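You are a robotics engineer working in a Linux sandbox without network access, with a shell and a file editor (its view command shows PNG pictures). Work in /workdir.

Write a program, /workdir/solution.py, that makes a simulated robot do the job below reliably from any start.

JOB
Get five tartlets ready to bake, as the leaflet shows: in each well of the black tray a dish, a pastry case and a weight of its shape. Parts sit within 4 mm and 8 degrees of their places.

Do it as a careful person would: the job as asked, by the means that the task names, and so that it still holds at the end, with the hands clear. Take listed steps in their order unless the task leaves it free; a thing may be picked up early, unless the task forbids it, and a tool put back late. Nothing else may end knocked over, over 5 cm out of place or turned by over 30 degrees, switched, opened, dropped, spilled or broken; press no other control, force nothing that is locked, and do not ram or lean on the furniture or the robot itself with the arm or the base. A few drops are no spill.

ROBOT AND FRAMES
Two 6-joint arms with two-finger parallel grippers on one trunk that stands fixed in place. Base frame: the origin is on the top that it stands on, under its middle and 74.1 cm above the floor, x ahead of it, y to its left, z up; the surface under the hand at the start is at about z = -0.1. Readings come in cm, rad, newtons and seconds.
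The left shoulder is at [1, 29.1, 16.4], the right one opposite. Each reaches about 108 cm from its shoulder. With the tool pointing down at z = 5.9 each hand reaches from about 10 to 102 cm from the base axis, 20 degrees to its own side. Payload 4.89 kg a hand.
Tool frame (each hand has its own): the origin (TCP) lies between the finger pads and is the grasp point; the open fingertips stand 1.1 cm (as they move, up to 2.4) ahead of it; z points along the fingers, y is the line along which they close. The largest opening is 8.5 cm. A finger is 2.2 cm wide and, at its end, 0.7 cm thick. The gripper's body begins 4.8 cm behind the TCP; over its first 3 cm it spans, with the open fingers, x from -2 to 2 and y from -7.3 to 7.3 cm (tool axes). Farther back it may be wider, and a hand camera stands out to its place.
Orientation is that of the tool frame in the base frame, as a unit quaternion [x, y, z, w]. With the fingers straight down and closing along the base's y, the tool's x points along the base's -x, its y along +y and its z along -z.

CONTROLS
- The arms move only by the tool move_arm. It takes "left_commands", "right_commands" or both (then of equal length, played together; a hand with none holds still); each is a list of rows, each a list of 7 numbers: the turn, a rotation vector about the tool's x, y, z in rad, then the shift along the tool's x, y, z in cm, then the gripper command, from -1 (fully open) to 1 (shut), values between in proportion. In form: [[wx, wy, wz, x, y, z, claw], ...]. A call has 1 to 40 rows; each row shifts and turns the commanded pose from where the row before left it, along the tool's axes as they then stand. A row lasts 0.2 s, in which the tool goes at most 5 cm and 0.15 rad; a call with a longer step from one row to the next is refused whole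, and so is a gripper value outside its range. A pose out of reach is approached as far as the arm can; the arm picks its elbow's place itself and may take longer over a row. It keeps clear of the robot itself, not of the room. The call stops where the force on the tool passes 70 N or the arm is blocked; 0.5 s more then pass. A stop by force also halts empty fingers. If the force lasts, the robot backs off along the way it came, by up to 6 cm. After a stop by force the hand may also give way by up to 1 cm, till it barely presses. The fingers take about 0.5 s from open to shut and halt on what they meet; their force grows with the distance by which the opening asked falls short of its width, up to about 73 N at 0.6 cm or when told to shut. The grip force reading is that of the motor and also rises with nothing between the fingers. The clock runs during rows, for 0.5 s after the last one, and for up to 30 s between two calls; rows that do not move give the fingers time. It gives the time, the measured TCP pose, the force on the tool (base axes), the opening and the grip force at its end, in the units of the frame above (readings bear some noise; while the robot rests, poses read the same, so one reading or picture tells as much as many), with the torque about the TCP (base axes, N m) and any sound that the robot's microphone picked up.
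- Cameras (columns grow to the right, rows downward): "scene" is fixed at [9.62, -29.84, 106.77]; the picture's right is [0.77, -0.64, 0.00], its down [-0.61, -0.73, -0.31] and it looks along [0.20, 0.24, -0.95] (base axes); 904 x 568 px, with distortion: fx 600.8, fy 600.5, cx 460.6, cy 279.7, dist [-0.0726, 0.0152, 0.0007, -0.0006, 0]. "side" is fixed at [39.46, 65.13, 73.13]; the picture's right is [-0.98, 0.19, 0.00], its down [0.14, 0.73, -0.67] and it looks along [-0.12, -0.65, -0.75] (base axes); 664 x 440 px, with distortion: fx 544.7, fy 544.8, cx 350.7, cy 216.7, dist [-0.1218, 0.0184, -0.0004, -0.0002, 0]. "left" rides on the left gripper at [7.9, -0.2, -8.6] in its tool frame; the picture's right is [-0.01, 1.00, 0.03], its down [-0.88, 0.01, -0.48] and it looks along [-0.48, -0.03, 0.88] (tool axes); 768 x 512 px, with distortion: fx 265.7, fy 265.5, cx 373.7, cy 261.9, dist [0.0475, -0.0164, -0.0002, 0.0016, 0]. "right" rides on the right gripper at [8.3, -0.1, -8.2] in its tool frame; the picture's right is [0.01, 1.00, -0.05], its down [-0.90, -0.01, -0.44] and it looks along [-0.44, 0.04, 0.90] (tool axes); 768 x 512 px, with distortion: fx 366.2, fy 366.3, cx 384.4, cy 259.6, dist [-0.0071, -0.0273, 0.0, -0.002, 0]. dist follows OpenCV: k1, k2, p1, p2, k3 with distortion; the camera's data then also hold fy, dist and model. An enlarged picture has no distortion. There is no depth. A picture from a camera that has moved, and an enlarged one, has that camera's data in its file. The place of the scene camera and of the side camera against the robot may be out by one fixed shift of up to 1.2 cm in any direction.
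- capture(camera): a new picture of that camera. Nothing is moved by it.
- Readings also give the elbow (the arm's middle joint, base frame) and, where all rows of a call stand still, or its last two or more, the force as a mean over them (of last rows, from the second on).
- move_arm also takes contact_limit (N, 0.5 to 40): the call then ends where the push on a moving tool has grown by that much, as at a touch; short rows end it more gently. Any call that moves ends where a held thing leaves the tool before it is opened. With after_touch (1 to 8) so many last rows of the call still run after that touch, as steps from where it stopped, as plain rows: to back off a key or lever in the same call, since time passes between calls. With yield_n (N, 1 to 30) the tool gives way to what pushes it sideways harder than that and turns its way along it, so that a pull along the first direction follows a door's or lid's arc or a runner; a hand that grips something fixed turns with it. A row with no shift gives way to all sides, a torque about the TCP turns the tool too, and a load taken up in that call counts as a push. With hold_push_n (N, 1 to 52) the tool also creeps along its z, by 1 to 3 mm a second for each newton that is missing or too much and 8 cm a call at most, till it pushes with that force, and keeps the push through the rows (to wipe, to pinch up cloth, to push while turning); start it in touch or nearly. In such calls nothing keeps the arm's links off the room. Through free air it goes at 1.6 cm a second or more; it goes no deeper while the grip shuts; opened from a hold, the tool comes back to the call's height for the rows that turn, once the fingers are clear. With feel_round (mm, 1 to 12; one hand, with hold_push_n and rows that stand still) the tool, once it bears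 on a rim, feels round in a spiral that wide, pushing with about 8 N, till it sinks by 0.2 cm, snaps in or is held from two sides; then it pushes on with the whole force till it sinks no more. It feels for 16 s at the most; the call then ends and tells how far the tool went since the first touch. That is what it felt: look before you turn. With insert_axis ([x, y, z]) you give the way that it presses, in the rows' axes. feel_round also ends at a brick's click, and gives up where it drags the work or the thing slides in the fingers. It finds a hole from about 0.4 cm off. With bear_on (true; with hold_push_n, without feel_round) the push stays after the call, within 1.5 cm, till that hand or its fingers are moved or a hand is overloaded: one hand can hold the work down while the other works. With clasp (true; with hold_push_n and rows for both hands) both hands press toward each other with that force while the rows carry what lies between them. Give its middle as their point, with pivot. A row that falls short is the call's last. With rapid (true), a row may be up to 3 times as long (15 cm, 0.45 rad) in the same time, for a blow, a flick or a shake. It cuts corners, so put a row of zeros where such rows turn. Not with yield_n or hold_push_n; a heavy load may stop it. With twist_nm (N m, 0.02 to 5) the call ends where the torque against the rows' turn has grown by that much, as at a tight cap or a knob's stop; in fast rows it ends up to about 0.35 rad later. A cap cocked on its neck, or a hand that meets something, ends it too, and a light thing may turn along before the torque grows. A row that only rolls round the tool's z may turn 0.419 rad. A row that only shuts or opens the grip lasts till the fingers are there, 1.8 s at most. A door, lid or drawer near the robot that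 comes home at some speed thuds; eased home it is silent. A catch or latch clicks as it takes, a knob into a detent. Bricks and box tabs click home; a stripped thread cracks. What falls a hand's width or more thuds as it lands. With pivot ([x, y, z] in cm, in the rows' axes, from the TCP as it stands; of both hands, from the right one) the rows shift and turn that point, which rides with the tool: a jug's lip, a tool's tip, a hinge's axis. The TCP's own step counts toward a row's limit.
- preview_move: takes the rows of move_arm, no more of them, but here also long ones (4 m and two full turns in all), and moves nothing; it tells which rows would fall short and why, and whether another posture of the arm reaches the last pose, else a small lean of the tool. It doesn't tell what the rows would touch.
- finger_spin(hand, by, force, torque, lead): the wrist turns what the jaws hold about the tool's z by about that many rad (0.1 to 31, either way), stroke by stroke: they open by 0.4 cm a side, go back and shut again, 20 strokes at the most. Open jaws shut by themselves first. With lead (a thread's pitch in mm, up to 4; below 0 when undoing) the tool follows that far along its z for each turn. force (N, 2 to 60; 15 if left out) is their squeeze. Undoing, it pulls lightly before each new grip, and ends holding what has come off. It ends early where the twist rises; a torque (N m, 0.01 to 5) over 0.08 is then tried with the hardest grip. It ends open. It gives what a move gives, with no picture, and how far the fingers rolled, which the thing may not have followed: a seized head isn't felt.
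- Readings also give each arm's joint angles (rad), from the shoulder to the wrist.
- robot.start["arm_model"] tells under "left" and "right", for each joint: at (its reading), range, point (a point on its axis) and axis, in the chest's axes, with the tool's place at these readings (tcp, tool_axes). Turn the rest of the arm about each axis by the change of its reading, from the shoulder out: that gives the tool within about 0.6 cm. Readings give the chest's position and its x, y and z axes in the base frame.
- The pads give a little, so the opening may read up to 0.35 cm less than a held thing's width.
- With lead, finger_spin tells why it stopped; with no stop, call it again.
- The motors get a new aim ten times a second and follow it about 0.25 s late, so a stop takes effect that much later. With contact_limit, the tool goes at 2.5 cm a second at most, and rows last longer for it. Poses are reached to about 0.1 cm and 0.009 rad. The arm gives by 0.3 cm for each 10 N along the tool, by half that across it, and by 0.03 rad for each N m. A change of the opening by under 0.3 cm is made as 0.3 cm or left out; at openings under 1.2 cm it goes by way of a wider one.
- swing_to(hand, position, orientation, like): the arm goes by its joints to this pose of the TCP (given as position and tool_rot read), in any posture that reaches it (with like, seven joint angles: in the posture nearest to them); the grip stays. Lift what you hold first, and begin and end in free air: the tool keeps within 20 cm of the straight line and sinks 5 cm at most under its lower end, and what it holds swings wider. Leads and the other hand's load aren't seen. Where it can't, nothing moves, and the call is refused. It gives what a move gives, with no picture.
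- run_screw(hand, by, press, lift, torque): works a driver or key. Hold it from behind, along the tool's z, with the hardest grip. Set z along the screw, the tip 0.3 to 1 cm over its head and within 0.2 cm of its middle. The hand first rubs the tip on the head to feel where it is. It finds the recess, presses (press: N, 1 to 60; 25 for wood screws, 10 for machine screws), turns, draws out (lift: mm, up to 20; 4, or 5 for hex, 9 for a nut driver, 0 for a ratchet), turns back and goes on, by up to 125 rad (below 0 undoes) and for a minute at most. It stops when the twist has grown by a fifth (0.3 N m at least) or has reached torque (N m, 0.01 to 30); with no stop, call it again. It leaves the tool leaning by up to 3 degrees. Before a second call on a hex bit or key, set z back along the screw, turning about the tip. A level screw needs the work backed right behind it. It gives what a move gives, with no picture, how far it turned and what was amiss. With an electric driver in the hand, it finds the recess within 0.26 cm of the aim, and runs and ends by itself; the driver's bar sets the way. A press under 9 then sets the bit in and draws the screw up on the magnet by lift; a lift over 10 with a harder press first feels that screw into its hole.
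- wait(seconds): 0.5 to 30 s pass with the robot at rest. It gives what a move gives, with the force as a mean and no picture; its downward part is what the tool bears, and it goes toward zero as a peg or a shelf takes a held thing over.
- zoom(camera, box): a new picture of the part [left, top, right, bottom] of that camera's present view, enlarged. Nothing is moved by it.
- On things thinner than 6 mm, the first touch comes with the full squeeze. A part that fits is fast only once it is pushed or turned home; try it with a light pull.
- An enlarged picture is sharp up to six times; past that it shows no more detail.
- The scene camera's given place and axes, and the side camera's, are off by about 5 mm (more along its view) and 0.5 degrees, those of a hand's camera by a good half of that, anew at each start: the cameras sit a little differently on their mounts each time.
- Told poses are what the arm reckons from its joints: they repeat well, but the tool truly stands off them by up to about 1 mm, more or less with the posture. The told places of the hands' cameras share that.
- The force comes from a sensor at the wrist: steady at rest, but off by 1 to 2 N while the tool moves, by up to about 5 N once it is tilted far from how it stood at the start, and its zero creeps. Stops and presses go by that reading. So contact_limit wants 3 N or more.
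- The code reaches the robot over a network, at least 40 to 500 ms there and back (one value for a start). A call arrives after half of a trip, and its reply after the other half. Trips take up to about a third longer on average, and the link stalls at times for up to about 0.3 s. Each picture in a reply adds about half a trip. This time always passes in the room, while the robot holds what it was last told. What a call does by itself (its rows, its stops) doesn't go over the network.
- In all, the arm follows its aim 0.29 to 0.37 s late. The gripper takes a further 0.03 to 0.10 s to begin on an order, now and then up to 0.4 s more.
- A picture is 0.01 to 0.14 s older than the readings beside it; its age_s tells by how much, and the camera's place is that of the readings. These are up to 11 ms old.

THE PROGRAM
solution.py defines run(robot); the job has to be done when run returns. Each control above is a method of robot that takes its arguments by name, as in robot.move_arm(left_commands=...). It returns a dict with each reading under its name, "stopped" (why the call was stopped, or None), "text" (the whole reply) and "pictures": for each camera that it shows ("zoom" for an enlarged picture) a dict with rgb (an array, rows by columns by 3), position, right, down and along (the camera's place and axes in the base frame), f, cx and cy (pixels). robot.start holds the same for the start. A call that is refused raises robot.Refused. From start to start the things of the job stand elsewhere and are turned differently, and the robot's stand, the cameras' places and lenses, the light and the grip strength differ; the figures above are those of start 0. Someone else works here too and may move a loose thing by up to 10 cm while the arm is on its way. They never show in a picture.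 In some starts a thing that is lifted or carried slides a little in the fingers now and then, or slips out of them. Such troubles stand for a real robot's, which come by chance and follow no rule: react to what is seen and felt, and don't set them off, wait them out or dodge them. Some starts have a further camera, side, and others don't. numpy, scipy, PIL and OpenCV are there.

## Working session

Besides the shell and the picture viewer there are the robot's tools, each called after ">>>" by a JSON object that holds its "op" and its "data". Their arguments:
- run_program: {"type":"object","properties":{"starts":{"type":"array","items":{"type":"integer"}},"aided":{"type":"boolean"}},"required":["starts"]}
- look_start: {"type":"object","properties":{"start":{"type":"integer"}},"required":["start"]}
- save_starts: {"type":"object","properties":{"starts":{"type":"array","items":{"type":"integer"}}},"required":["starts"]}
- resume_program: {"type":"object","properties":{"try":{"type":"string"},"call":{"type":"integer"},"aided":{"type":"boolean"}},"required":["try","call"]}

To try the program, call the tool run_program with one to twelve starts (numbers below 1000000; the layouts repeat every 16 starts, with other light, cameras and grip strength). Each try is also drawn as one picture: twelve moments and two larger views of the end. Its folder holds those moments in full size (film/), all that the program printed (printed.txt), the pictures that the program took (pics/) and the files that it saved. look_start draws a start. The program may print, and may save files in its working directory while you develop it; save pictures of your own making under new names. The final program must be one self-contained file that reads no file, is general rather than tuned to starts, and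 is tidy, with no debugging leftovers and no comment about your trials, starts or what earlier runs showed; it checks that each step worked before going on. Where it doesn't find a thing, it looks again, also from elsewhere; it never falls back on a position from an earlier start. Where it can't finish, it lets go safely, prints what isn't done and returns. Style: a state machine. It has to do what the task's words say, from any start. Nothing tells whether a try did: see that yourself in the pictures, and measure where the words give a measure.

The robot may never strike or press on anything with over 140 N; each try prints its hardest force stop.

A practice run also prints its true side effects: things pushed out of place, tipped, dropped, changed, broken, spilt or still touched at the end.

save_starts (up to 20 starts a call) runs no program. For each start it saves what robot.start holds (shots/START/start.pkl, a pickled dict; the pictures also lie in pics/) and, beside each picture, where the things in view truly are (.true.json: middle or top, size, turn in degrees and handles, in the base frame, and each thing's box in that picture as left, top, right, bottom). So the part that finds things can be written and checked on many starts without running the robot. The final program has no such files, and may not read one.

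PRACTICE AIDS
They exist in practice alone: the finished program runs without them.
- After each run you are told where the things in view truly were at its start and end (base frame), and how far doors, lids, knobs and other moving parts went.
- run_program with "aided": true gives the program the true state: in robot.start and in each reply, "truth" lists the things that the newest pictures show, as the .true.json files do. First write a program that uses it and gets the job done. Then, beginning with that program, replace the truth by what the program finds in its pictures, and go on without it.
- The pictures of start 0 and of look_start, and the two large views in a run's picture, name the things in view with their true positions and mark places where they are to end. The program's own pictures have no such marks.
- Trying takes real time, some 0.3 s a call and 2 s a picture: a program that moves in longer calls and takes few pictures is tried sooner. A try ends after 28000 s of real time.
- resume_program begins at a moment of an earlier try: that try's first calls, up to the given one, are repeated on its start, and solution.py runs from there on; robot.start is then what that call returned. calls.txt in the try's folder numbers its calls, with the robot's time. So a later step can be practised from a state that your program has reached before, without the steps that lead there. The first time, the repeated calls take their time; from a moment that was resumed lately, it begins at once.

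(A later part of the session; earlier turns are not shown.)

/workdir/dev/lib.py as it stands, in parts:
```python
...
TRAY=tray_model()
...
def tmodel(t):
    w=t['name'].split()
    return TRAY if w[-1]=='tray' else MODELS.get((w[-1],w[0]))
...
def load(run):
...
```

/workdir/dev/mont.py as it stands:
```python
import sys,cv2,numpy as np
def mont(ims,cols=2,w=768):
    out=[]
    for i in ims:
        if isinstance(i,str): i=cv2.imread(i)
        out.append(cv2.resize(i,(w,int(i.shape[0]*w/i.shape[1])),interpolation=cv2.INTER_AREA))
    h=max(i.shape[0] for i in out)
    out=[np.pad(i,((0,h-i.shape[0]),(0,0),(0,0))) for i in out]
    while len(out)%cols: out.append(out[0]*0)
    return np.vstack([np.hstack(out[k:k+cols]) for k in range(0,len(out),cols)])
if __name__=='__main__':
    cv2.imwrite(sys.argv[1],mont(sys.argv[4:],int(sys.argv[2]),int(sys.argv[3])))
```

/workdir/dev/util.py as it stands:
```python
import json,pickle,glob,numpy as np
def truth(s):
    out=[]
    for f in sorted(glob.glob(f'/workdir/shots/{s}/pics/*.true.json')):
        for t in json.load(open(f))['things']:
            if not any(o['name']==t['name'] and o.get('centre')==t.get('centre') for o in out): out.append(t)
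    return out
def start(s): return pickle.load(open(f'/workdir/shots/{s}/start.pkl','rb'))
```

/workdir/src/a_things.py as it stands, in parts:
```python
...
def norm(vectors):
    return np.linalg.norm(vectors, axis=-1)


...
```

```bash
cd /workdir && cat runs/009_start36/notes.txt | cut -c1-230 | sed -n 25,90p
```

```text
[97 t=157] check -> CHOOSE [ 0.17 -0.14  0.03] tilt 10 yaw 30.2 [0.86]
[100 t=162] choose -> APPROACH left square dish [16.62 38.17  1.19] tilt 0 cost 3.93 lean 0.70 open 7.2
[103 t=165] SETBACK the square dish wasn't picked up: the way to it is blocked
[103 t=165] approach -> CHOOSE [16.49 38.26  1.13] tilt 0 scale 1.000 []
[110 t=180] choose -> APPROACH right round dish [15.99 27.25  1.25] tilt 0 cost 0.73 lean 0.00 open 7.6
[113 t=182] approach -> GRASP [15.9  27.28  1.27] tilt 0 scale 1.004 [0.72 0.74 0.81 0.79 0.78]
[116 t=193] grasp -> CARRY w 5.81 F 4.3
[119 t=196] carry -> PLACE well 1 inhand [ 0.08 -0.01  0.05] [ 0.   -1.77 -0.  ] F 5.0 tray [25.18  3.18  0.24] -94.0 1.000 [[0.69 0.43]]
[123 t=204] place -> CHECK 
[124 t=204] check -> CHOOSE [0.08 0.02 0.06] tilt 0 yaw -0.0 [0.77]
[126 t=206] PREVIEW right hand would fall short: row 6 (row 6: the arm would meet the robot's body; short by 5.0 cm and 0.0 rad; no clear posture reaches the last pose from here)
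[127 t=206] PREVIEW right hand would fall short: row 6 (row 6: the arm would meet the robot's body; short by 5.0 cm and 0.0 rad; no clear posture reaches the last pose from here)
[128 t=206] PREVIEW right hand would fall short: row 6 (row 6: the arm would meet the robot's body; short by 3.6 cm and 0.017 rad; no clear posture reaches the last pose from here)
[129 t=206] PREVIEW right hand would fall short: row 6 (row 6: the arm would meet the robot's body; short by 4.6 cm and 0.017 rad; no clear posture reaches the last pose from here)
[130 t=206] PREVIEW right hand would fall short: row 6 (row 6: the arm would meet the robot's body; short by 3.3 cm and 0.0 rad; another posture of the arm reaches the last pose)
[131 t=206] PREVIEW right hand would fall short: row 6 (row 6: the arm would meet the robot's body; short by 3.4 cm and 0.0 rad; another posture of the arm reaches the last pose)
[132 t=206] PREVIEW right hand would fall short: row 6 (row 6: the arm would meet the robot's body; short by 2.8 cm and 0.0 rad; another posture of the arm reaches the last pose)
[133 t=206] PREVIEW right hand would fall short: row 6 (row 6: the arm would meet the robot's body; short by 3.3 cm and 0.017 rad; another posture of the arm reaches the last pose)
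[134 t=206] PREVIEW right hand would fall short: row 6 (row 6: the arm would meet the other arm; short by 3.5 cm and 0.0 rad; no clear posture reaches the last pose from here; it does with t
[135 t=206] PREVIEW right hand would fall short: row 6 (row 6: the arm would meet the other arm; short by 3.6 cm and 0.0 rad; no clear posture reaches the last pose from here; it does with t
[136 t=206] PREVIEW right hand would fall short: row 6 (row 6: the arm would meet the robot's body; short by 3.0 cm and 0.0 rad; no clear posture reaches the last pose from here; it does wit
[137 t=206] PREVIEW right hand would fall short: row 6 (row 6: the arm would meet the other arm; short by 3.6 cm and 0.017 rad; no clear posture reaches the last pose from here; it does with
[139 t=209] PREVIEW right hand would fall short: row 6 (row 6: the arm would meet the robot's body; short by 4.7 cm and 0.0 rad; no clear posture reaches the last pose from here; it does wit
[140 t=209] PREVIEW right hand would fall short: row 6 (row 6: the arm would meet the robot's body; short by 4.5 cm and 0.0 rad; no clear posture reaches the last pose from here; it does wit
[141 t=209] PREVIEW right hand would fall short: row 6 (row 6: the arm would meet the robot's body; short by 3.3 cm and 0.017 rad; no clear posture reaches the last pose from here; it does w
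[142 t=209] PREVIEW right hand would fall short: row 6 (row 6: the arm would meet the robot's body; short by 4.3 cm and 0.017 rad; no clear posture reaches the last pose from here; it does w
[143 t=209] PREVIEW right hand would fall short: row 6 (row 6: the arm would meet the robot's body; short by 3.2 cm and 0.0 rad; another posture of the arm reaches the last pose)
[144 t=209] PREVIEW right hand would fall short: row 6 (row 6: the arm would meet the robot's body; short by 3.3 cm and 0.0 rad; another posture of the arm reaches the last pose)
[145 t=209] PREVIEW right hand would fall short: row 6 (row 6: the arm would meet the robot's body; short by 2.8 cm and 0.0 rad; another posture of the arm reaches the last pose)
[146 t=209] PREVIEW right hand would fall short: row 6 (row 6: the arm would meet the robot's body; short by 3.3 cm and 0.017 rad; another posture of the arm reaches the last pose)
[148 t=211] PREVIEW right hand would fall short: row 6 (row 6: the arm would meet the robot's body; short by 3.1 cm and 0.0 rad; another posture of the arm reaches the last pose)
[149 t=211] PREVIEW right hand would fall short: row 6 (row 6: the arm would meet the robot's body; short by 3.0 cm and 0.0 rad; another posture of the arm reaches the last pose)
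[150 t=211] PREVIEW right hand would fall short: row 6 (row 6: the arm would meet the robot's body; short by 2.5 cm and 0.0 rad; another posture of the arm reaches the last pose)
[151 t=211] PREVIEW right hand would fall short: row 6 (row 6: the arm would meet the robot's body; short by 3.1 cm and 0.017 rad; another posture of the arm reaches the last pose)
[151 t=211] SETBACK no dish can be reached
[151 t=211] choose -> CHOOSE 
[157 t=224] choose -> APPROACH left square dish [16.49 38.26  1.13] tilt 0 cost 6.32 lean 0.85 open 7.2
[160 t=227] SETBACK the square dish wasn't picked up: the way to it is blocked
[160 t=227] approach -> CHOOSE [16.51 38.26  1.15] tilt 0 scale 1.000 []
[165 t=237] PREVIEW right hand would fall short: row 10 (row 10: the arm would meet the other arm; short by 3.4 cm and 0.0 rad; no clear posture reaches the last pose from here; it does with
[166 t=237] PREVIEW right hand would fall short: row 10 (row 10: the arm would meet the other arm; short by 3.4 cm and 0.0 rad; no clear posture reaches the last pose from here; it does with
[167 t=237] PREVIEW right hand would fall short: row 10 (row 10: the arm would meet the other arm; short by 3.1 cm and 0.0 rad; no clear posture reaches the last pose from here; it does with
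[168 t=237] PREVIEW right hand would fall short: row 10 (row 10: the arm would meet the other arm; short by 3.3 cm and 0.0 rad; no clear posture reaches the last pose from here; it does with
[170 t=238] PREVIEW right hand would fall short: row 10 (row 10: the arm would meet the other arm; short by 3.2 cm and 0.0 rad; no clear posture reaches the last pose from here; it does with
[171 t=238] PREVIEW right hand would fall short: row 10 (row 10: the arm would meet the other arm; short by 3.3 cm and 0.0 rad; no clear posture reaches the last pose from here; it does with
[172 t=238] PREVIEW right hand would fall short: row 10 (row 10: the arm would meet the other arm; short by 3.1 cm and 0.0 rad; no clear posture reaches the last pose from here; it does with
[173 t=238] PREVIEW right hand would fall short: row 10 (row 10: the arm would meet the other arm; short by 3.3 cm and 0.0 rad; no clear posture reaches the last pose from here; it does with
[175 t=240] PREVIEW right hand would fall short: row 10 (row 10: the arm would meet the robot's body; short by 3.1 cm and 0.0 rad; no clear posture reaches the last pose from here; it does w
[176 t=240] PREVIEW right hand would fall short: row 10 (row 10: the arm would meet the robot's body; short by 3.1 cm and 0.0 rad; no clear posture reaches the last pose from here; it does w
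[177 t=240] PREVIEW right hand would fall short: row 10 (row 10: the arm would meet the robot's body; short by 2.8 cm and 0.0 rad; no clear posture reaches the last pose from here; it does w
[178 t=240] PREVIEW right hand would fall short: row 10 (row 10: the arm would meet the robot's body; short by 3.2 cm and 0.0 rad; no clear posture reaches the last pose from here; it does w
[184 t=251] choose -> APPROACH left square dish [16.51 38.26  1.15] tilt 0 cost 8.30 lean 0.85 open 7.2
[187 t=254] SETBACK the square dish wasn't picked up: the way to it is blocked
[187 t=254] approach -> CHOOSE [16.5  38.34  1.15] tilt 0 scale 1.000 []
[188 t=254] PREVIEW left hand would fall short: row 2 (row 2: the arm would meet the robot's body; short by 1.5 cm and 0.0 rad; another posture of the arm reaches the last pose)
[190 t=256] choose -> APPROACH left square dish [16.5  38.34  1.15] tilt 0 cost 11.53 lean 0.85 open 7.2
[193 t=260] SETBACK the square dish wasn't picked up: the way to it is blocked
[193 t=260] approach -> CHOOSE [16.49 38.25  1.14] tilt 0 scale 1.000 []
[198 t=270] PREVIEW right hand would fall short: row 10 (row 10: the arm would meet the robot's body; short by 5.4 cm and 0.0 rad; no clear posture reaches the last pose from here)
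[199 t=270] PREVIEW right hand would fall short: row 10 (row 10: the arm would meet the robot's body; short by 5.4 cm and 0.0 rad; no clear posture reaches the last pose from here)
[200 t=270] PREVIEW right hand would fall short: row 10 (row 10: the arm would meet the robot's body; short by 4.6 cm and 0.0 rad; no clear posture reaches the last pose from here)
[201 t=270] PREVIEW right hand would fall short: row 10 (row 10: the arm would meet the robot's body; short by 5.3 cm and 0.0 rad; no clear posture reaches the last pose from here)
[207 t=281] choose -> APPROACH left square dish [16.49 38.25  1.14] tilt 0 cost 13.55 lean 0.85 open 7.2
[210 t=284] SETBACK the square dish wasn't picked up: the way to it is blocked
[210 t=284] approach -> CHOOSE [16.51 38.27  1.14] tilt 0 scale 1.000 []
[215 t=294] PREVIEW right hand would fall short: row 10 (row 10: the arm would meet the other arm; short by 3.4 cm and 0.0 rad; no clear posture reaches the last pose from here; it does with
```

View /workdir/start0/pics/000_scene.png

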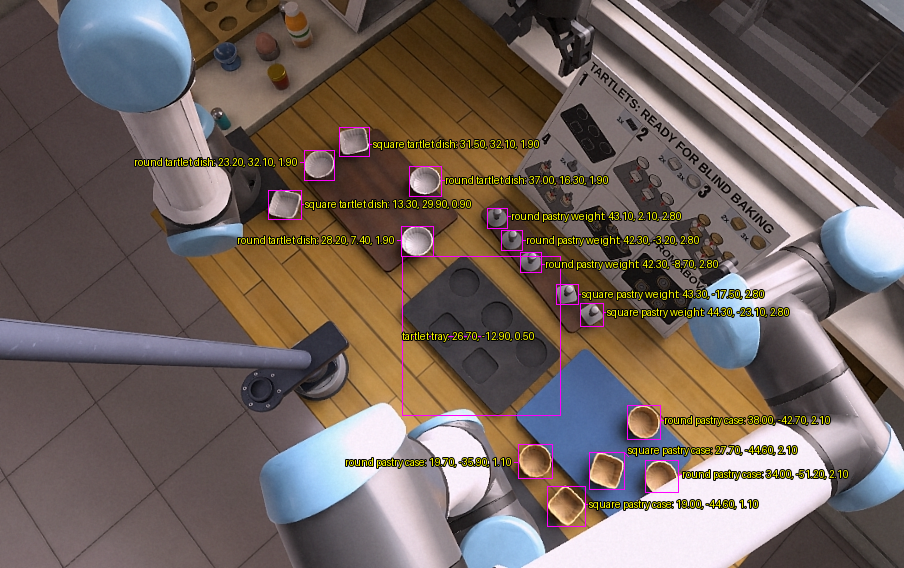

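```bash
cd /workdir/dev && cat exp_base.py exp5.py k3.py; cat > q.py <<'E'
from lib import *
L,S=load('009_start36')
for i in list(range(98,104))+list(range(157,161))+[188]:
    l=L[i]; print(i,l['call'],l['reply']['text'][:700].replace('\n',' | '))
E
python3 q.py
```

```text
import numpy as np, pickle, time, re
from scipy.spatial.transform import Rotation as Rot

def down(yaw, lean=0.0):
    return Rot.from_euler('z', yaw) * Rot.from_quat([0,1,0,0]) * Rot.from_euler('y', lean)

def rows_to(p0, r0, p1, r1, claw, step=4.0, turn=0.14):
    rv = (r0.inv()*r1).as_rotvec()
    n = max(1, int(np.ceil(max(np.linalg.norm(p1-p0)/step, np.linalg.norm(rv)/turn))))
    rows=[]; r=r0
    for i in range(n):
        rows.append([*map(float,rv/n), *map(float,r.inv().apply((p1-p0)/n)), claw])
        r = r*Rot.from_rotvec(rv/n)
    return rows
class B:
    def __init__(s,robot): s.r=robot; s.st=robot.start; s.cl={'left':-1,'right':-1}; s.log=[]
    def pose(s,h): return np.array(s.st[h+'_position']),Rot.from_quat(s.st[h+'_tool_rot'])
    def go(s,h,p,r,step=4.0,quiet=True,**k):
        rows=rows_to(*s.pose(h),np.array(p,float),r,s.cl[h],step)
        for i in range(0,len(rows),40): s.st=s.r.move_arm(**{h+'_commands':rows[i:i+40]},**k)
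        if not quiet or s.st['stopped']: print('go',h,np.round(p,2),s.st[h+'_position'],s.st[h+'_contact_force'],s.st[h+'_width'],s.st['t'],s.st['stopped'])
    def grip(s,h,w):
        s.cl[h]=float(np.clip(1-2*w/8.5,-1,1))
        s.st=s.r.move_arm(**{h+'_commands':[[0,0,0,0,0,0,s.cl[h]]]})
        print('grip',w,s.st[h+'_width'],s.st[h+'_gripper_force'],s.st[h+'_contact_force'],s.st[h+'_position'])
    def cap(s,c,box=None,tag=''):
        r=s.r.zoom(camera=c,box=box) if box else s.r.capture(camera=c)
        s.log.append(dict(tag=tag,cam=c,pic=list(r['pictures'].values())[0],truth=r.get('truth'),st={k:v for k,v in s.st.items() if k not in('pictures','truth','text')}))
        return r
def run(robot):
    R=_Rec(robot)
    arms=[Arm(R,'left'),Arm(R,'right')]; arms[0].other,arms[1].other=arms[1],arms[0]
    tray=[t for t in R.truth if t['name'].endswith('tray')][0]['centre']
    for a in arms:
        up=shifted(a.aim,(0,0,36-a.aim[2,3]))
        path=np.r_[line(a.aim,up),line(up,a.ready_pose)]
        if a.name=='right': path=np.r_[path,line(a.ready_pose,a.rest_pose)]
        R.note(a.follow(path),a.slack(path,8.5).min())
    for a in arms:
        if a.name=='right': R.note(a.go(a.ready_pose))
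        for x,y in ((37,42),(36,24),(39,6)):
            y*=-a.inward
            p=tool_pose((x,y,27),0.0,0.45)
            R.note(a.go(p),between(p,a.measured)[:3,3])
            R.tag='survey'; a.look(np.array([[xx,y+dy,0] for xx in (6,52) for dy in (-20,20)]))
            if x!=36:
                R.tag='pads'; a.look(transform(a.measured,np.array([[1.1,yy,zz] for yy in (-5.8,5.8) for zz in (-3.2,2.5)])))
        for yaw in (0,-1.3*a.inward):
            p=tool_pose((tray[0],tray[1],8),yaw,0.1)
            sl=a.slack(line(a.aim,p),8.5).min()
            R.note(sl,sl>0 and a.go(p),between(p,a.measured)[:3,3])
            R.tag='low'; a.look(np.array([[tray[0]+dx,tray[1]+dy,0] for dx in (-14,14) for dy in (-14,14)]))
        R.note(a.follow(np.r_[line(a.aim,a.ready_pose),line(a.ready_pose,a.rest_pose)]))
    R.tag='scene'; c=Camera(R,'scene'); c.enlarge(c.first_pose,np.array([[xx,dy,0] for xx in (6,50) for dy in (-55,55)]))
    R.save()
import numpy as np,pickle
from scipy.optimize import least_squares
np.set_printoptions(precision=1,suppress=True,linewidth=200)
S=[o for o in pickle.load(open('S.pkl','rb'))]
def seg(P,A,B):
    d=B-A; t=np.clip(((P-A[:,None])*d[:,None]).sum(-1)/(d*d).sum(-1)[:,None],0,1)
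    return np.linalg.norm(P-A[:,None]-t[...,None]*d[:,None],axis=-1)
def pack(S,key):
    g=lambda f:np.array([f(o) for o in S])
    return dict(x=g(lambda o:o['x']),R=g(lambda o:o['R']),B=g(lambda o:o[key]['base'][1]-[0,0,18.4]),n=g(lambda o:(o[key]['sh'][1]-o[key]['sh'][0])/12),u0=g(lambda o:o[key]['up'][0]),u1=g(lambda o:o[key]['up'][1]),
      w=g(lambda o:[o['C']['fore'][1],o['C']['w1'][1]*15/14-o['C']['w1'][0]/14*1.0]),cl=g(lambda o:o['cl']),wd=g(lambda o:o['w']),st=g(lambda o:o['st']),s=g(lambda o:o['s']))
own=pack([o for o in S if o['tag']=='own'],'C')
far=pack([o for o in S if o['tag']=='far' and abs(o['x'][1])>22 and o['Q'][2]>0.7],'Co')
P0=dict(ty=4,tz=0,tr=1.5,ky=5,kz=-5,kr=2,bz=-10,br=4,cx=8,cz=-8.5,cr=2,w3=4,w2=4,wa=4,wb=4,z0=10,z1=18,rb=9,fz=4,fr=10,n0=3,n1=15,rs=9,ru=8.8,other=1)
K=list(P0)
def model(v,D,isfar):
    p=dict(zip(K,v))
    L=np.array([[0,p['ty'],p['tz']],[0,-p['ty'],p['tz']],[0,p['ky'],p['kz']],[0,-p['ky'],p['kz']],[0,0,p['bz']],[p['cx'],0,p['cz']],[0,0,-17],[0,0,-24.2]])
    r=np.array([p['tr'],p['tr'],p['kr'],p['kr'],p['br'],p['cr'],p['w3'],p['w2'],p['wa'],p['wb']])
    P=np.concatenate([D['x'][:,None]+np.einsum('nij,kj->nki',D['R'],L),D['w']],1)
    Z=np.array([0,0,1.]);B=D['B'];o=p['other']*isfar
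    d=np.stack([seg(P,B+p['z0']*Z,B+p['z1']*Z)-p['rb']+o,seg(P,B-Z,B+p['fz']*Z)-p['fr'],seg(P,B+16.4*Z+p['n0']*D['n'],B+16.4*Z+p['n1']*D['n'])-p['rs']+o,seg(P,D['u0'],D['u1'])-p['ru']+o],1)-r
    return d.reshape(len(d),-1)
v0=np.array(list(P0.values()),float)
f=lambda v:np.r_[model(v,own,0).min(1),model(v,far,1).min(1),(v-v0)*0.3]
v=least_squares(f,v0,loss='soft_l1',f_scale=0.3).x
print({k:round(float(x),1) for k,x in zip(K,v)})
for D,i in ((own,0),(far,1)):
    M=model(v,D,i);e=M.min(1);a=M.argmin(1)
    print(np.percentile(e,[1,5,25,50,75,95,99]))
    for k in np.unique(a): print('  ',['base','foot','sh','up'][k//10],['t','t','k','k','b','c','w3','w2','wa','wb'][k%10],(a==k).sum(),np.percentile(e[a==k],[5,50,95]))
    m=a%10<4
    for key in ('cl','wd','st','s'): print(key,[(u,round(np.median(e[m&(D[key].round(0)==u)]),2)) for u in np.unique(D[key].round(0))])
print('------')
import collections
for D,i in ((own,0),(far,1)):
    M=model(v,D,i);a=M.argmin(1)
    G=collections.defaultdict(list)
    for j in np.where((a==10)|(a==11))[0]:
        sg=1 if a[j]==10 else -1
        pts=[D['x'][j]+D['R'][j]@[xx,sg*(D['wd'][j]/2+0.4),zz]-D['B'][j] for xx in (0,) for zz in (0.3,)]
        q=pts[0]; az=abs(np.degrees(np.arctan2(q[1],q[0])))
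        G[(int(az//15)*15,int(q[2]//3)*3)].append(np.hypot(*q[:2]))
    for k in sorted(G): print(i,k,len(G[k]),np.percentile(G[k],[10,50,90]))
98 move_arm t: 159.3 | left_position: [31.73, 12.48, 9.47] | left_tool_rot: [-0.22, 0.951, -0.049, -0.212] | left_contact_force: [-0.3, -0.9, -0.1] | left_mean force: [-0.21, -0.98, -0.06] | left_torque: [0.15, -0.02, -0.04] | left_width: 7.25 | left_gripper_force: 0.0 | left_joint angles: [0.304, 0.014, 0.0, 2.225, 1.911, 1.274, 0.709] | left_elbow: [6.39, 41.2, 58.89] | right_position: [-0.02, -23.02, 57.97] | right_tool_rot: [-0.522, 0.853, 0.002, 0.0] | right_contact_force: [-0.7, -0.4, 0.4] | right_mean force: [-0.45, -0.28, 0.05] | right_torque: [0.05, -0.09, -0.02] | right_width: 8.51 | right_gripper_force: 0.0 | right_joint angles: [1.134, -0.532, 0.0, 1.265, 0.735, 1.567, 0.038] | right_elbow: [-3.7, -61.3, 53.01] | left joints all
99 preview_move every row is in reach
100 move_arm t: 162.1 | left_position: [20.92, 38.66, 8.52] | left_tool_rot: [-0.059, 0.938, -0.024, -0.342] | left_contact_force: [0.4, -1.2, 0.0] | left_torque: [0.18, 0.05, -0.09] | left_width: 7.25 | left_gripper_force: 0.1 | left_joint angles: [-0.414, -0.274, 0.0, 2.503, 1.55, 1.751, -0.225] | left_elbow: [-4.31, 36.7, 57.3] | right_position: [-0.02, -23.01, 57.97] | right_tool_rot: [-0.522, 0.853, 0.002, 0.0] | right_contact_force: [-0.5, -0.4, 0.1] | right_torque: [0.05, -0.07, -0.01] | right_width: 8.51 | right_gripper_force: 0.1 | right_joint angles: [1.134, -0.532, 0.0, 1.265, 0.735, 1.567, 0.038] | right_elbow: [-3.7, -61.3, 53.01] | left joints allow a turn about the tool's z of: [2.793, -3.142] | chest position: [-0.01, 0.0, 
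101 zoom 3.09 times; it has an f, cx and cy of its own
102 move_arm t: 164.0 | left_position: [18.67, 38.42, 5.89] | left_tool_rot: [-0.058, 0.938, -0.022, -0.342] | left_contact_force: [0.2, -0.9, 0.1] | left_torque: [0.15, 0.01, -0.08] | left_width: 7.25 | left_gripper_force: 0.1 | left_joint angles: [-0.44, -0.283, 0.0, 2.597, 1.639, 1.77, -0.244] | left_elbow: [-4.5, 36.3, 57.19] | left hand out of reach, approached as far as the arm can: row 5 (row 5: the arm would meet the robot's body; short by 0.8 cm and 0.0 rad) | right_position: [-0.02, -23.02, 57.97] | right_tool_rot: [-0.522, 0.853, 0.002, 0.0] | right_contact_force: [-0.6, -0.3, 0.1] | right_torque: [0.04, -0.07, -0.02] | right_width: 8.51 | right_gripper_force: 0.0 | right_joint angles: [1.134, -0.532, 0.0, 1.265, 0.735, 1.56
103 move_arm t: 164.9 | left_position: [18.68, 38.42, 5.89] | left_tool_rot: [-0.058, 0.938, -0.022, -0.342] | left_contact_force: [0.2, -0.9, 0.3] | left_torque: [0.14, -0.01, -0.08] | left_width: 7.25 | left_gripper_force: 0.1 | left_joint angles: [-0.438, -0.284, 0.0, 2.597, 1.639, 1.77, -0.244] | left_elbow: [-4.5, 36.3, 57.19] | left hand out of reach, approached as far as the arm can: row 1 (row 1: the arm would meet the robot's body; short by 0.4 cm and 0.0 rad) | right_position: [-0.02, -23.02, 57.97] | right_tool_rot: [-0.522, 0.853, 0.002, 0.0] | right_contact_force: [-0.6, -0.2, -0.2] | right_torque: [0.04, -0.08, -0.01] | right_width: 8.51 | right_gripper_force: 0.1 | right_joint angles: [1.134, -0.532, 0.0, 1.265, 0.735, 1
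157 move_arm t: 224.2 | left_position: [21.37, 38.85, 7.88] | left_tool_rot: [-0.056, 0.909, -0.026, -0.413] | left_contact_force: [0.6, -1.0, 0.0] | left_torque: [0.16, 0.04, -0.09] | left_width: 7.25 | left_gripper_force: 0.1 | left_joint angles: [-0.384, -0.093, 0.0, 2.442, 1.511, 1.766, -0.175] | left_elbow: [2.59, 39.91, 58.69] | right_position: [-0.04, -22.91, 57.8] | right_tool_rot: [-0.523, 0.852, 0.002, 0.001] | right_contact_force: [0.0, -0.5, -0.3] | right_torque: [0.07, 0.01, -0.02] | right_width: 7.25 | right_gripper_force: 0.0 | right_joint angles: [1.141, -0.534, 0.0, 1.272, 0.742, 1.569, 0.04] | right_elbow: [-3.7, -61.4, 52.99] | left joints allow a turn about the tool's z of: [2.793, -3.142] | chest position: [-0.01, 0.0,
158 zoom 3.13 times; it has an f, cx and cy of its own
159 move_arm t: 226.2 | left_position: [18.69, 38.56, 5.51] | left_tool_rot: [-0.056, 0.909, -0.025, -0.412] | left_contact_force: [0.9, -1.1, 0.2] | left_torque: [0.18, 0.06, -0.12] | left_width: 7.25 | left_gripper_force: 0.0 | left_joint angles: [-0.41, -0.105, 0.0, 2.539, 1.604, 1.785, -0.192] | left_elbow: [2.2, 39.59, 58.7] | left hand out of reach, approached as far as the arm can: row 4 (row 4: the arm would meet the robot's body; short by 0.4 cm and 0.0 rad) | right_position: [-0.04, -22.91, 57.8] | right_tool_rot: [-0.523, 0.852, 0.002, 0.001] | right_contact_force: [-0.1, -0.4, -0.1] | right_torque: [0.06, 0.0, -0.02] | right_width: 7.25 | right_gripper_force: 0.0 | right_joint angles: [1.14, -0.534, 0.0, 1.272, 0.742, 1.569
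160 move_arm t: 227.1 | left_position: [18.71, 38.57, 5.52] | left_tool_rot: [-0.056, 0.909, -0.025, -0.412] | left_contact_force: [0.8, -1.2, 0.1] | left_torque: [0.18, 0.07, -0.12] | left_width: 7.25 | left_gripper_force: 0.1 | left_joint angles: [-0.41, -0.105, 0.0, 2.539, 1.606, 1.785, -0.192] | left_elbow: [2.2, 39.59, 58.7] | left hand out of reach, approached as far as the arm can: row 1 (row 1: the arm would meet the robot's body; short by 0.3 cm and 0.0 rad) | right_position: [-0.04, -22.91, 57.8] | right_tool_rot: [-0.523, 0.852, 0.002, 0.001] | right_contact_force: [0.0, -0.4, -0.1] | right_torque: [0.06, 0.0, -0.01] | right_width: 7.25 | right_gripper_force: 0.0 | right_joint angles: [1.14, -0.534, 0.0, 1.272, 0.742, 1.569,
188 preview_move left hand would fall short: row 2 (row 2: the arm would meet the robot's body; short by 1.5 cm and 0.0 rad; another posture of the arm reaches the last pose)
```

```bash
cd /workdir/dev && cat > q2.py <<'E'
from lib import *
from util import truth,start
for n in range(20):
    T=truth(n); o=''
    for t in T:
        m=tmodel(t)
        if m and m is not TRAY:
            c=np.array(t['centre']); d=norm(np.abs(c[:2])-[6,42]); d0=norm(c[:2])
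            if d<16 or d0<17: o+=f" {m.name} {c} d{d:.1f} d0 {d0:.1f} yaw{t['yaw']:.0f} tilt{t['tilt']};"
    st=start(n)
    print(n,np.array(st['arm_model']['left']['point'][0]),st['chest position'],o)
E
python3 q2.py
```

```text
0 [ 6. 42.  0.] [0.01, -0.0, 16.39]  round case [ 19.7 -35.9   1.1] d15.0 d0 40.9 yaw-172 tilt0; square dish [13.3 29.9  0.9] d14.1 d0 32.7 yaw-142 tilt0; square case [ 19.  -44.6   1.1] d13.3 d0 48.5 yaw97 tilt0;
1 [ 6. 42.  0.] [-0.01, -0.01, 16.39]  round case [ 17.6 -31.4   0.8] d15.7 d0 36.0 yaw-145 tilt0;
2 [ 6. 42.  0.] [-0.0, -0.0, 16.4]  round case [ 19.1 -45.2   0.9] d13.5 d0 49.1 yaw4 tilt0; round dish [11.9  4.   0.7] d38.5 d0 12.6 yaw-123 tilt0;
3 [ 6. 42.  0.] [0.01, -0.0, 16.4]  round dish [ 21.9 -40.8   1.7] d15.9 d0 46.3 yaw-18 tilt0;
4 [ 6. 42.  0.] [0.01, 0.0, 16.41]  square dish [16.6 38.3  0.1] d11.2 d0 41.7 yaw-84 tilt0;
5 [ 6. 42.  0.] [-0.0, -0.02, 16.4] 
6 [ 6. 42.  0.] [-0.0, -0.0, 16.4]  round case [ 18.6 -39.4   1.7] d12.9 d0 43.6 yaw-104 tilt0; round dish [14.5  4.7  0.5] d38.3 d0 15.2 yaw151 tilt0; square case [18.2 33.4  1.7] d14.9 d0 38.0 yaw-65 tilt0;
7 [ 6. 42.  0.] [-0.0, 0.01, 16.4]  round case [19.3 43.1  1.2] d13.3 d0 47.2 yaw-69 tilt0;
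8 [ 6. 42.  0.] [0.01, -0.01, 16.4]  square dish [17.2 49.   0.8] d13.2 d0 51.9 yaw-139 tilt0;
9 [ 6. 42.  0.] [0.02, -0.01, 16.39] 
10 [ 6. 42.  0.] [-0.0, 0.01, 16.41]  square dish [15.7 29.8  1.6] d15.6 d0 33.7 yaw-20 tilt14; square case [ 18.1 -38.    2.2] d12.7 d0 42.1 yaw103 tilt0;
11 [ 6. 42.  0.] [-0.01, -0.02, 16.4]  square dish [19.4 37.   0.4] d14.3 d0 41.8 yaw44 tilt0;
12 [ 6. 42.  0.] [0.0, 0.02, 16.39]  round case [ 13.  -29.7   0.5] d14.2 d0 32.4 yaw-1 tilt0; square dish [21.  37.2  1. ] d15.7 d0 42.7 yaw-176 tilt19;
13 [ 6. 42.  0.] [0.01, -0.01, 16.41]  square case [20.2 35.4  1.8] d15.7 d0 40.8 yaw32 tilt0;
14 [ 6. 42.  0.] [0.01, -0.01, 16.42]  round dish [20.  40.3  1.8] d14.1 d0 45.0 yaw113 tilt0;
15 [ 6. 42.  0.] [-0.02, -0.01, 16.4]  square case [ 19.4 -41.2   0.6] d13.4 d0 45.5 yaw-171 tilt0;
16 [ 6. 42.  0.] [0.02, 0.01, 16.42]  round case [ 19.7 -35.9   1.1] d15.0 d0 40.9 yaw-172 tilt0; square dish [13.3 29.9  0.9] d14.1 d0 32.7 yaw-142 tilt0; square case [ 19.  -44.6   1.1] d13.3 d0 48.5 yaw97 tilt0;
17 [ 6. 42.  0.] [-0.02, 0.0, 16.4]  round case [ 17.6 -31.4   0.8] d15.7 d0 36.0 yaw-145 tilt0;
18 [ 6. 42.  0.] [0.01, 0.0, 16.38]  round case [ 19.1 -45.2   0.9] d13.5 d0 49.1 yaw4 tilt0; round dish [11.9  4.   0.7] d38.5 d0 12.6 yaw-123 tilt0;
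19 [ 6. 42.  0.] [0.01, -0.01, 16.39]  round dish [ 21.9 -40.8   1.7] d15.9 d0 46.3 yaw-18 tilt0;
```

```bash
cd /workdir/dev && export OMP_NUM_THREADS=1 OPENBLAS_NUM_THREADS=1 && python3 k3.py; cat exp4.py; cat k2.py | head -40; ls ../shots/4 ../shots/4/pics
```

```text
{'ty': 3.9, 'tz': 0.4, 'tr': 0.7, 'ky': 4.9, 'kz': -5.2, 'kr': 1.8, 'bz': -10.6, 'br': 4.9, 'cx': 7.9, 'cz': -10.5, 'cr': 1.2, 'w3': 3.7, 'w2': 3.9, 'wa': 6.0, 'wb': 4.3, 'z0': 9.8, 'z1': 17.3, 'rb': 8.5, 'fz': 4.4, 'fr': 10.5, 'n0': 3.0, 'n1': 14.6, 'rs': 8.2, 'ru': 9.5, 'other': 0.0}
[-1.  -0.5 -0.1 -0.   0.1  0.5  1. ]
   base t 3 [0.  0.1 0.7]
   base t 1 [1. 1. 1.]
   base k 4 [-0.1  0.3  0.6]
   base k 3 [-0.2 -0.   0.8]
   base wa 747 [-0.2 -0.   0.2]
   foot t 77 [-0.9 -0.1  0.9]
   foot t 90 [-1.  -0.   0.8]
   foot wa 1 [0.3 0.3 0.3]
   sh t 6 [-0.2  0.1  0.3]
   sh t 4 [-0.1  0.2  0.4]
   sh k 17 [-0.6  0.2  2.5]
   sh k 13 [-0.9  0.   0.5]
   sh c 31 [-1.1 -0.4  0.3]
   up t 17 [-0.4  0.1  0.4]
   up t 24 [-0.4  0.   0.3]
   up k 80 [-0.5  0.1  0.6]
   up k 98 [-0.6  0.   0.6]
   up b 79 [-0.7  0.   0.4]
   up c 193 [-0.5 -0.   0.4]
   up wb 173 [-0.3 -0.   0.3]
cl [(np.int64(-1), np.float64(0.02)), (np.int64(0), np.float64(0.02))]
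wd [(np.float64(7.0), np.float64(-0.14)), (np.float64(9.0), np.float64(0.23))]
st [(np.int64(0), np.float64(0.02)), (np.int64(4), np.float64(0.0))]
s [(np.int64(-1), np.float64(0.11)), (np.int64(1), np.float64(-0.03))]
[-1.2 -0.9 -0.4 -0.   0.4  1.4  4.5]
   base t 13 [-0.1  0.3  0.6]
   base t 11 [-0.2  0.2  0.5]
   base k 55 [-1.  -0.3  0.4]
   base k 52 [-0.8 -0.2  0.3]
   base b 127 [-0.9  0.   1.7]
   base c 184 [-0.7  0.1  0.8]
   base w3 46 [-0.8 -0.   2.4]
   base w2 64 [-0.9  0.1  3.9]
   base wb 2 [4.4 4.4 4.5]
   foot t 142 [-0.9 -0.   0.9]
   foot t 110 [-1.1 -0.1  2.9]
   foot k 131 [-0.8  0.   1. ]
   foot k 108 [-0.7  0.1  0.8]
   foot b 2 [-0.1  0.   0.1]
   foot c 35 [-1.4 -0.1  1.8]
   sh t 1 [0.2 0.2 0.2]
   sh k 8 [-0.3  0.1  0.4]
   sh k 3 [-0.8 -0.7 -0. ]
   sh b 6 [-0.2  0.   0.5]
   sh c 4 [0.5 2.6 4.9]
   sh w3 2 [0.4 0.4 0.5]
   sh w2 4 [-0.3  0.2  0.4]
   up k 4 [-0.1  0.7  1.8]
   up k 3 [0.1 2.2 3. ]
   up b 2 [-0.6 -0.5 -0.4]
   up c 7 [-0.4 -0.   0.3]
   up w3 1 [-0.3 -0.3 -0.3]
   up w2 6 [-1.1 -1.  -0.8]
cl [(np.float64(-0.0), np.float64(-0.04))]
wd [(np.float64(7.0), np.float64(-0.04))]
st [(np.int64(0), np.float64(-0.01)), (np.int64(4), np.float64(-0.07))]
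s [(np.int64(-1), np.float64(-0.01)), (np.int64(1), np.float64(-0.09))]
------
0 (0, 0) 17 [10.6 11.1 11.6]
0 (0, 3) 15 [11.1 11.5 11.8]
0 (0, 6) 3 [10.3 10.4 10.8]
0 (15, 0) 17 [10.2 10.7 11.4]
0 (15, 3) 18 [10.7 11.1 11.7]
0 (15, 6) 4 [ 9.7 10.3 10.6]
0 (30, 0) 10 [10.5 11.  11.4]
0 (30, 3) 16 [10.9 11.2 12. ]
0 (30, 6) 3 [ 9.5  9.5 10.2]
0 (45, 0) 8 [10.8 11.5 11.7]
0 (45, 3) 17 [11.4 11.8 12.2]
0 (45, 6) 2 [10.3 10.6 10.9]
0 (60, 0) 8 [10.4 10.9 11.5]
0 (60, 3) 12 [11.3 11.6 12.2]
0 (60, 6) 3 [10.2 10.4 10.7]
0 (75, 0) 6 [ 9.7 10.6 10.8]
0 (75, 3) 4 [10.6 11.  11.4]
0 (75, 6) 1 [10.3 10.3 10.3]
0 (90, 0) 2 [10.1 10.2 10.3]
0 (90, 3) 1 [11.4 11.4 11.4]
1 (0, 0) 11 [10.6 10.8 11.2]
1 (0, 3) 19 [10.9 11.4 11.9]
1 (0, 6) 16 [10.  10.3 10.7]
1 (15, 0) 13 [10.  10.9 11.4]
1 (15, 3) 23 [10.4 10.8 11.5]
1 (15, 6) 11 [ 9.4  9.7 10.3]
1 (30, 0) 23 [10.3 10.9 11.8]
1 (30, 3) 36 [11.  11.3 11.9]
1 (30, 6) 14 [10.3 10.7 11. ]
1 (45, 0) 18 [11.  11.4 11.6]
1 (45, 3) 24 [11.6 11.8 12.2]
1 (45, 6) 6 [10.9 11.1 11.4]
1 (60, 0) 11 [10.7 11.2 11.7]
1 (60, 3) 10 [11.3 11.6 17.2]
1 (60, 6) 3 [10.6 10.7 15.2]
1 (75, 0) 4 [11.2 12.3 14.4]
1 (75, 3) 4 [10.8 13.4 16. ]
1 (90, 0) 4 [13.2 17.6 19.2]
1 (90, 3) 1 [11.9 11.9 11.9]
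1 (90, 6) 1 [11. 11. 11.]
def run(robot):
    R=_Rec(robot)
    arms=[Arm(R,'left'),Arm(R,'right')]; arms[0].other,arms[1].other=arms[1],arms[0]
    for a in arms:
        up=shifted(a.aim,(0,0,36-a.aim[2,3]))
        path=np.r_[line(a.aim,up),line(up,a.ready_pose)]
        if a.name=='right': path=np.r_[path,line(a.ready_pose,a.rest_pose)]
        R.note(a.follow(path),a.slack(path,8.5).min())
    for a in arms:
        if a.name=='right': R.note(a.go(a.ready_pose))
        for x,y in ((38,46),(32,26),(39,12),(30,-4)):
            y*=-a.inward
            p=tool_pose((x,y,27),0.0,0.45)
            sl=a.slack(line(a.aim,p),8.5).min()
            R.note(a.go(p),sl,between(p,a.measured)[:3,3])
            R.tag='survey'; a.look(np.array([[xx,y+dy,0] for xx in (6,50) for dy in (-20,20)]))
            if x in (38,32):
                R.tag='pads'; a.look(transform(a.measured,np.array([[1.1,yy,zz] for yy in (-5.8,5.8) for zz in (-3.2,2.5)])))
        R.note(a.follow(np.r_[line(a.aim,a.ready_pose),line(a.ready_pose,a.rest_pose)]))
    R.tag='scene'; c=Camera(R,'scene'); c.enlarge(c.first_pose,np.array([[xx,dy,0] for xx in (6,50) for dy in (-55,55)]))
    R.save()
from k0 import *
import pickle,re,collections
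from scipy.optimize import least_squares
np.set_printoptions(precision=1,suppress=True,linewidth=200)
S=[];cnt=collections.Counter()
for st in (0,4):
  for o in pickle.load(open(f'/workdir/runs/005_start{st}/reach.pkl','rb')):
    g=re.search(r'\(row (\d): (.*?); short by ([\d.]+) cm and ([\d.]+)',o['t'])
    cnt[(o['tag'],g and g[1],g and g[2][-18:])]+=1
    if not g or g[1]!='2' or 'meet' not in g[2]: continue
    m,p=o['m'],o['p']; x=p+(m-p)/np.linalg.norm(m-p)*float(g[3]); s=1 if o['h']=='right' else -1
    R=Rot.from_quat(o['q']).as_matrix(); Q,C=ik(s,x,R)
    _,Co=ik(-s,np.array(o['other'][0]),Rot.from_quat(o['other'][1]).as_matrix())
    if np.isnan(Q).any(): continue
    S.append(dict(o,st=st,x=x,R=R,s=s,Q=Q,C=C,Co=Co,why='other' if 'other' in g[2] else 'body'))
pickle.dump(S,open('S.pkl','wb'))
for k,v in sorted(cnt.items(),key=str): print(k,v)
G=collections.defaultdict(list)
for o in S:
    C=o['C'];Co=o['Co']
    H=('w1','w2','w3','grip','fing','tip','cam')
    D={(a,b):dist(C[a],C[b]) for a in ('base','sh','up') for b in H}
    D.update({('O'+a,b):dist(Co[a],C[b]) for a in ('base','sh','up') for b in H})
    D.update({('fore',b):dist(C['fore'],C[b]) for b in ('cam',)})
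    pole=(np.array([-8,0,13.]),np.array([-8,0,100.]),2); br=(np.array([-8,0,12.]),np.array([5,0,12.]),3); ft=(np.array([0,0,0.]),np.array([0,0,10.]),5)
    for n,ob in (('pole',pole),('br',br),('ft',ft)): D.update({(n,b):dist(ob,C[b]) for b in H+('up','fore')})
    k=min(D,key=D.get); G[(o['tag'],o['why'],k)].append(D[k])
    if D[k]>7 and np.random.rand()<0.1: print(o['st'],o['tag'],o['why'],k,round(D[k],1),o['x'],C['up'][1],o['Q'])
for k,v in sorted(G.items()): print(k,len(v),np.percentile(v,[0,10,50,90,100]))
../shots/4:
pics
start.pkl

../shots/4/pics:
000_left.json
000_left.png
000_left.true.json
000_right.json
000_right.png
000_right.true.json
000_scene.json
000_scene.png
000_scene.true.json
000_side.json
000_side.png
000_side.true.json
```

```bash
cd /workdir/dev && cat > q.py <<'E'
from lib import *
L,S=load('009_start36')
ims=[cv2.imread(s.file) for s in S if s.i in (101,) or (s.tag=='survey' and s.i<16)]
ims.append(cv2.imread('../shots/4/pics/000_scene.png'))
print(len(ims))
cv2.imwrite('a.png',mont(ims,2,500))
E
python3 q.py; cat mont.py
```

```text
4
import sys,cv2,numpy as np
def mont(ims,cols=2,w=768):
    out=[]
    for i in ims:
        if isinstance(i,str): i=cv2.imread(i)
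        out.append(cv2.resize(i,(w,int(i.shape[0]*w/i.shape[1])),interpolation=cv2.INTER_AREA))
    h=max(i.shape[0] for i in out)
    out=[np.pad(i,((0,h-i.shape[0]),(0,0),(0,0))) for i in out]
    while len(out)%cols: out.append(out[0]*0)
    return np.vstack([np.hstack(out[k:k+cols]) for k in range(0,len(out),cols)])
if __name__=='__main__':
    cv2.imwrite(sys.argv[1],mont(sys.argv[4:],int(sys.argv[2]),int(sys.argv[3])))
```

View /workdir/dev/a.png

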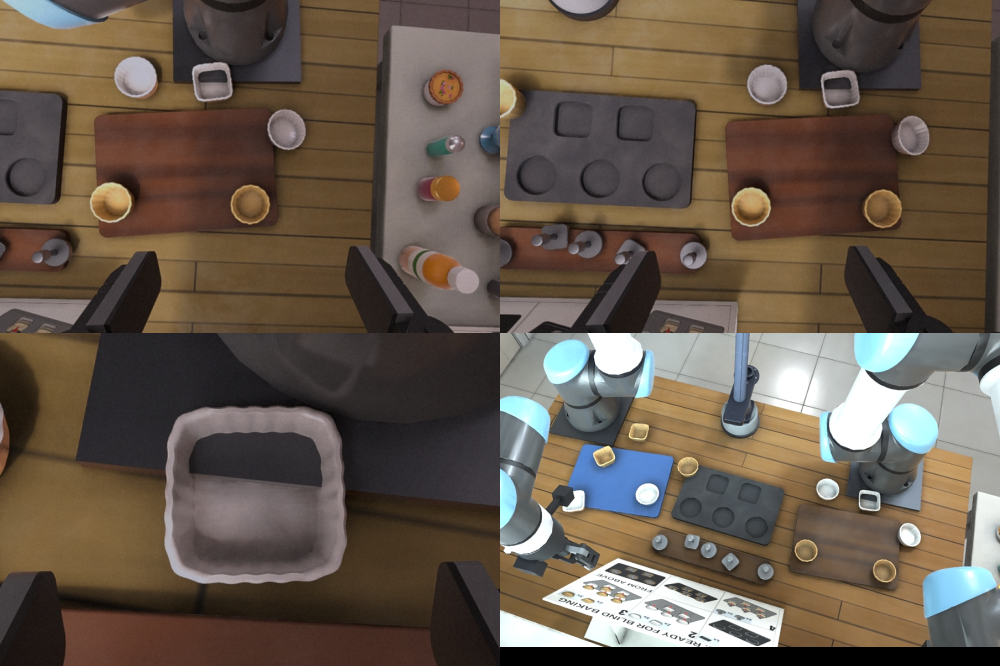

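```bash
cd /workdir && cat runs/010_start12/notes.txt 2>/dev/null| cut -c1-200 | head -70; head -c 2500 runs/010_start12/printed.txt
```

```text
5.45 1 245.4 5.44 0.1 0.6 
5.1 1 247.2 5.12 0.1 0.7 
4.78 1 248.9 4.84 0.4 0.8 stopped in row 1 (left hand): the held thing left the tool; 
   wait 4.88 0.5 0.7
4.46 1 253.2 4.52 3.2 2.0 
   wait 4.52 2.4 2.0
6.7 1 257.2 6.72 0.0 0.7 
5.35 1 258.8 5.4 0.0 0.5 
5.0 1 260.6 5.0 0.3 0.7 
4.65 1 261.9 4.68 2.4 2.1 
   wait 4.68 2.2 1.8
6.0 1 265.9 6.04 0.1 0.0 
4.64 22 271.4 4.76 0.7 -0.3 
   wait 4.76 1.2 0.1
6.0 1 275.5 6.04 0.0 -0.2 
5.2 1 276.8 5.24 0.0 0.2 
4.88 1 277.9 4.96 1.0 0.2 
   wait 4.96 0.8 -0.1
4.56 1 281.9 4.6 2.8 1.7 
   wait 4.6 2.0 1.4
6.7 1 285.9 6.68 0.1 0.2 
['stopped', 'text', 't', 'left_position', 'left_tool_rot', 'left_contact_force', 'left_torque', 'left_width', 'left_gripper_force', 'left_joint angles', 'left_elbow', 'right_position', 'right_tool_rot', 'right_contact_force', 'right_torque', 'right_width', 'right_gripper_force', 'right_joint angles', 'right_elbow', "left joints allow a turn about the tool's z of", 'chest position', 'chest axes', 'truth', 'pictures', 'arm_model']
```

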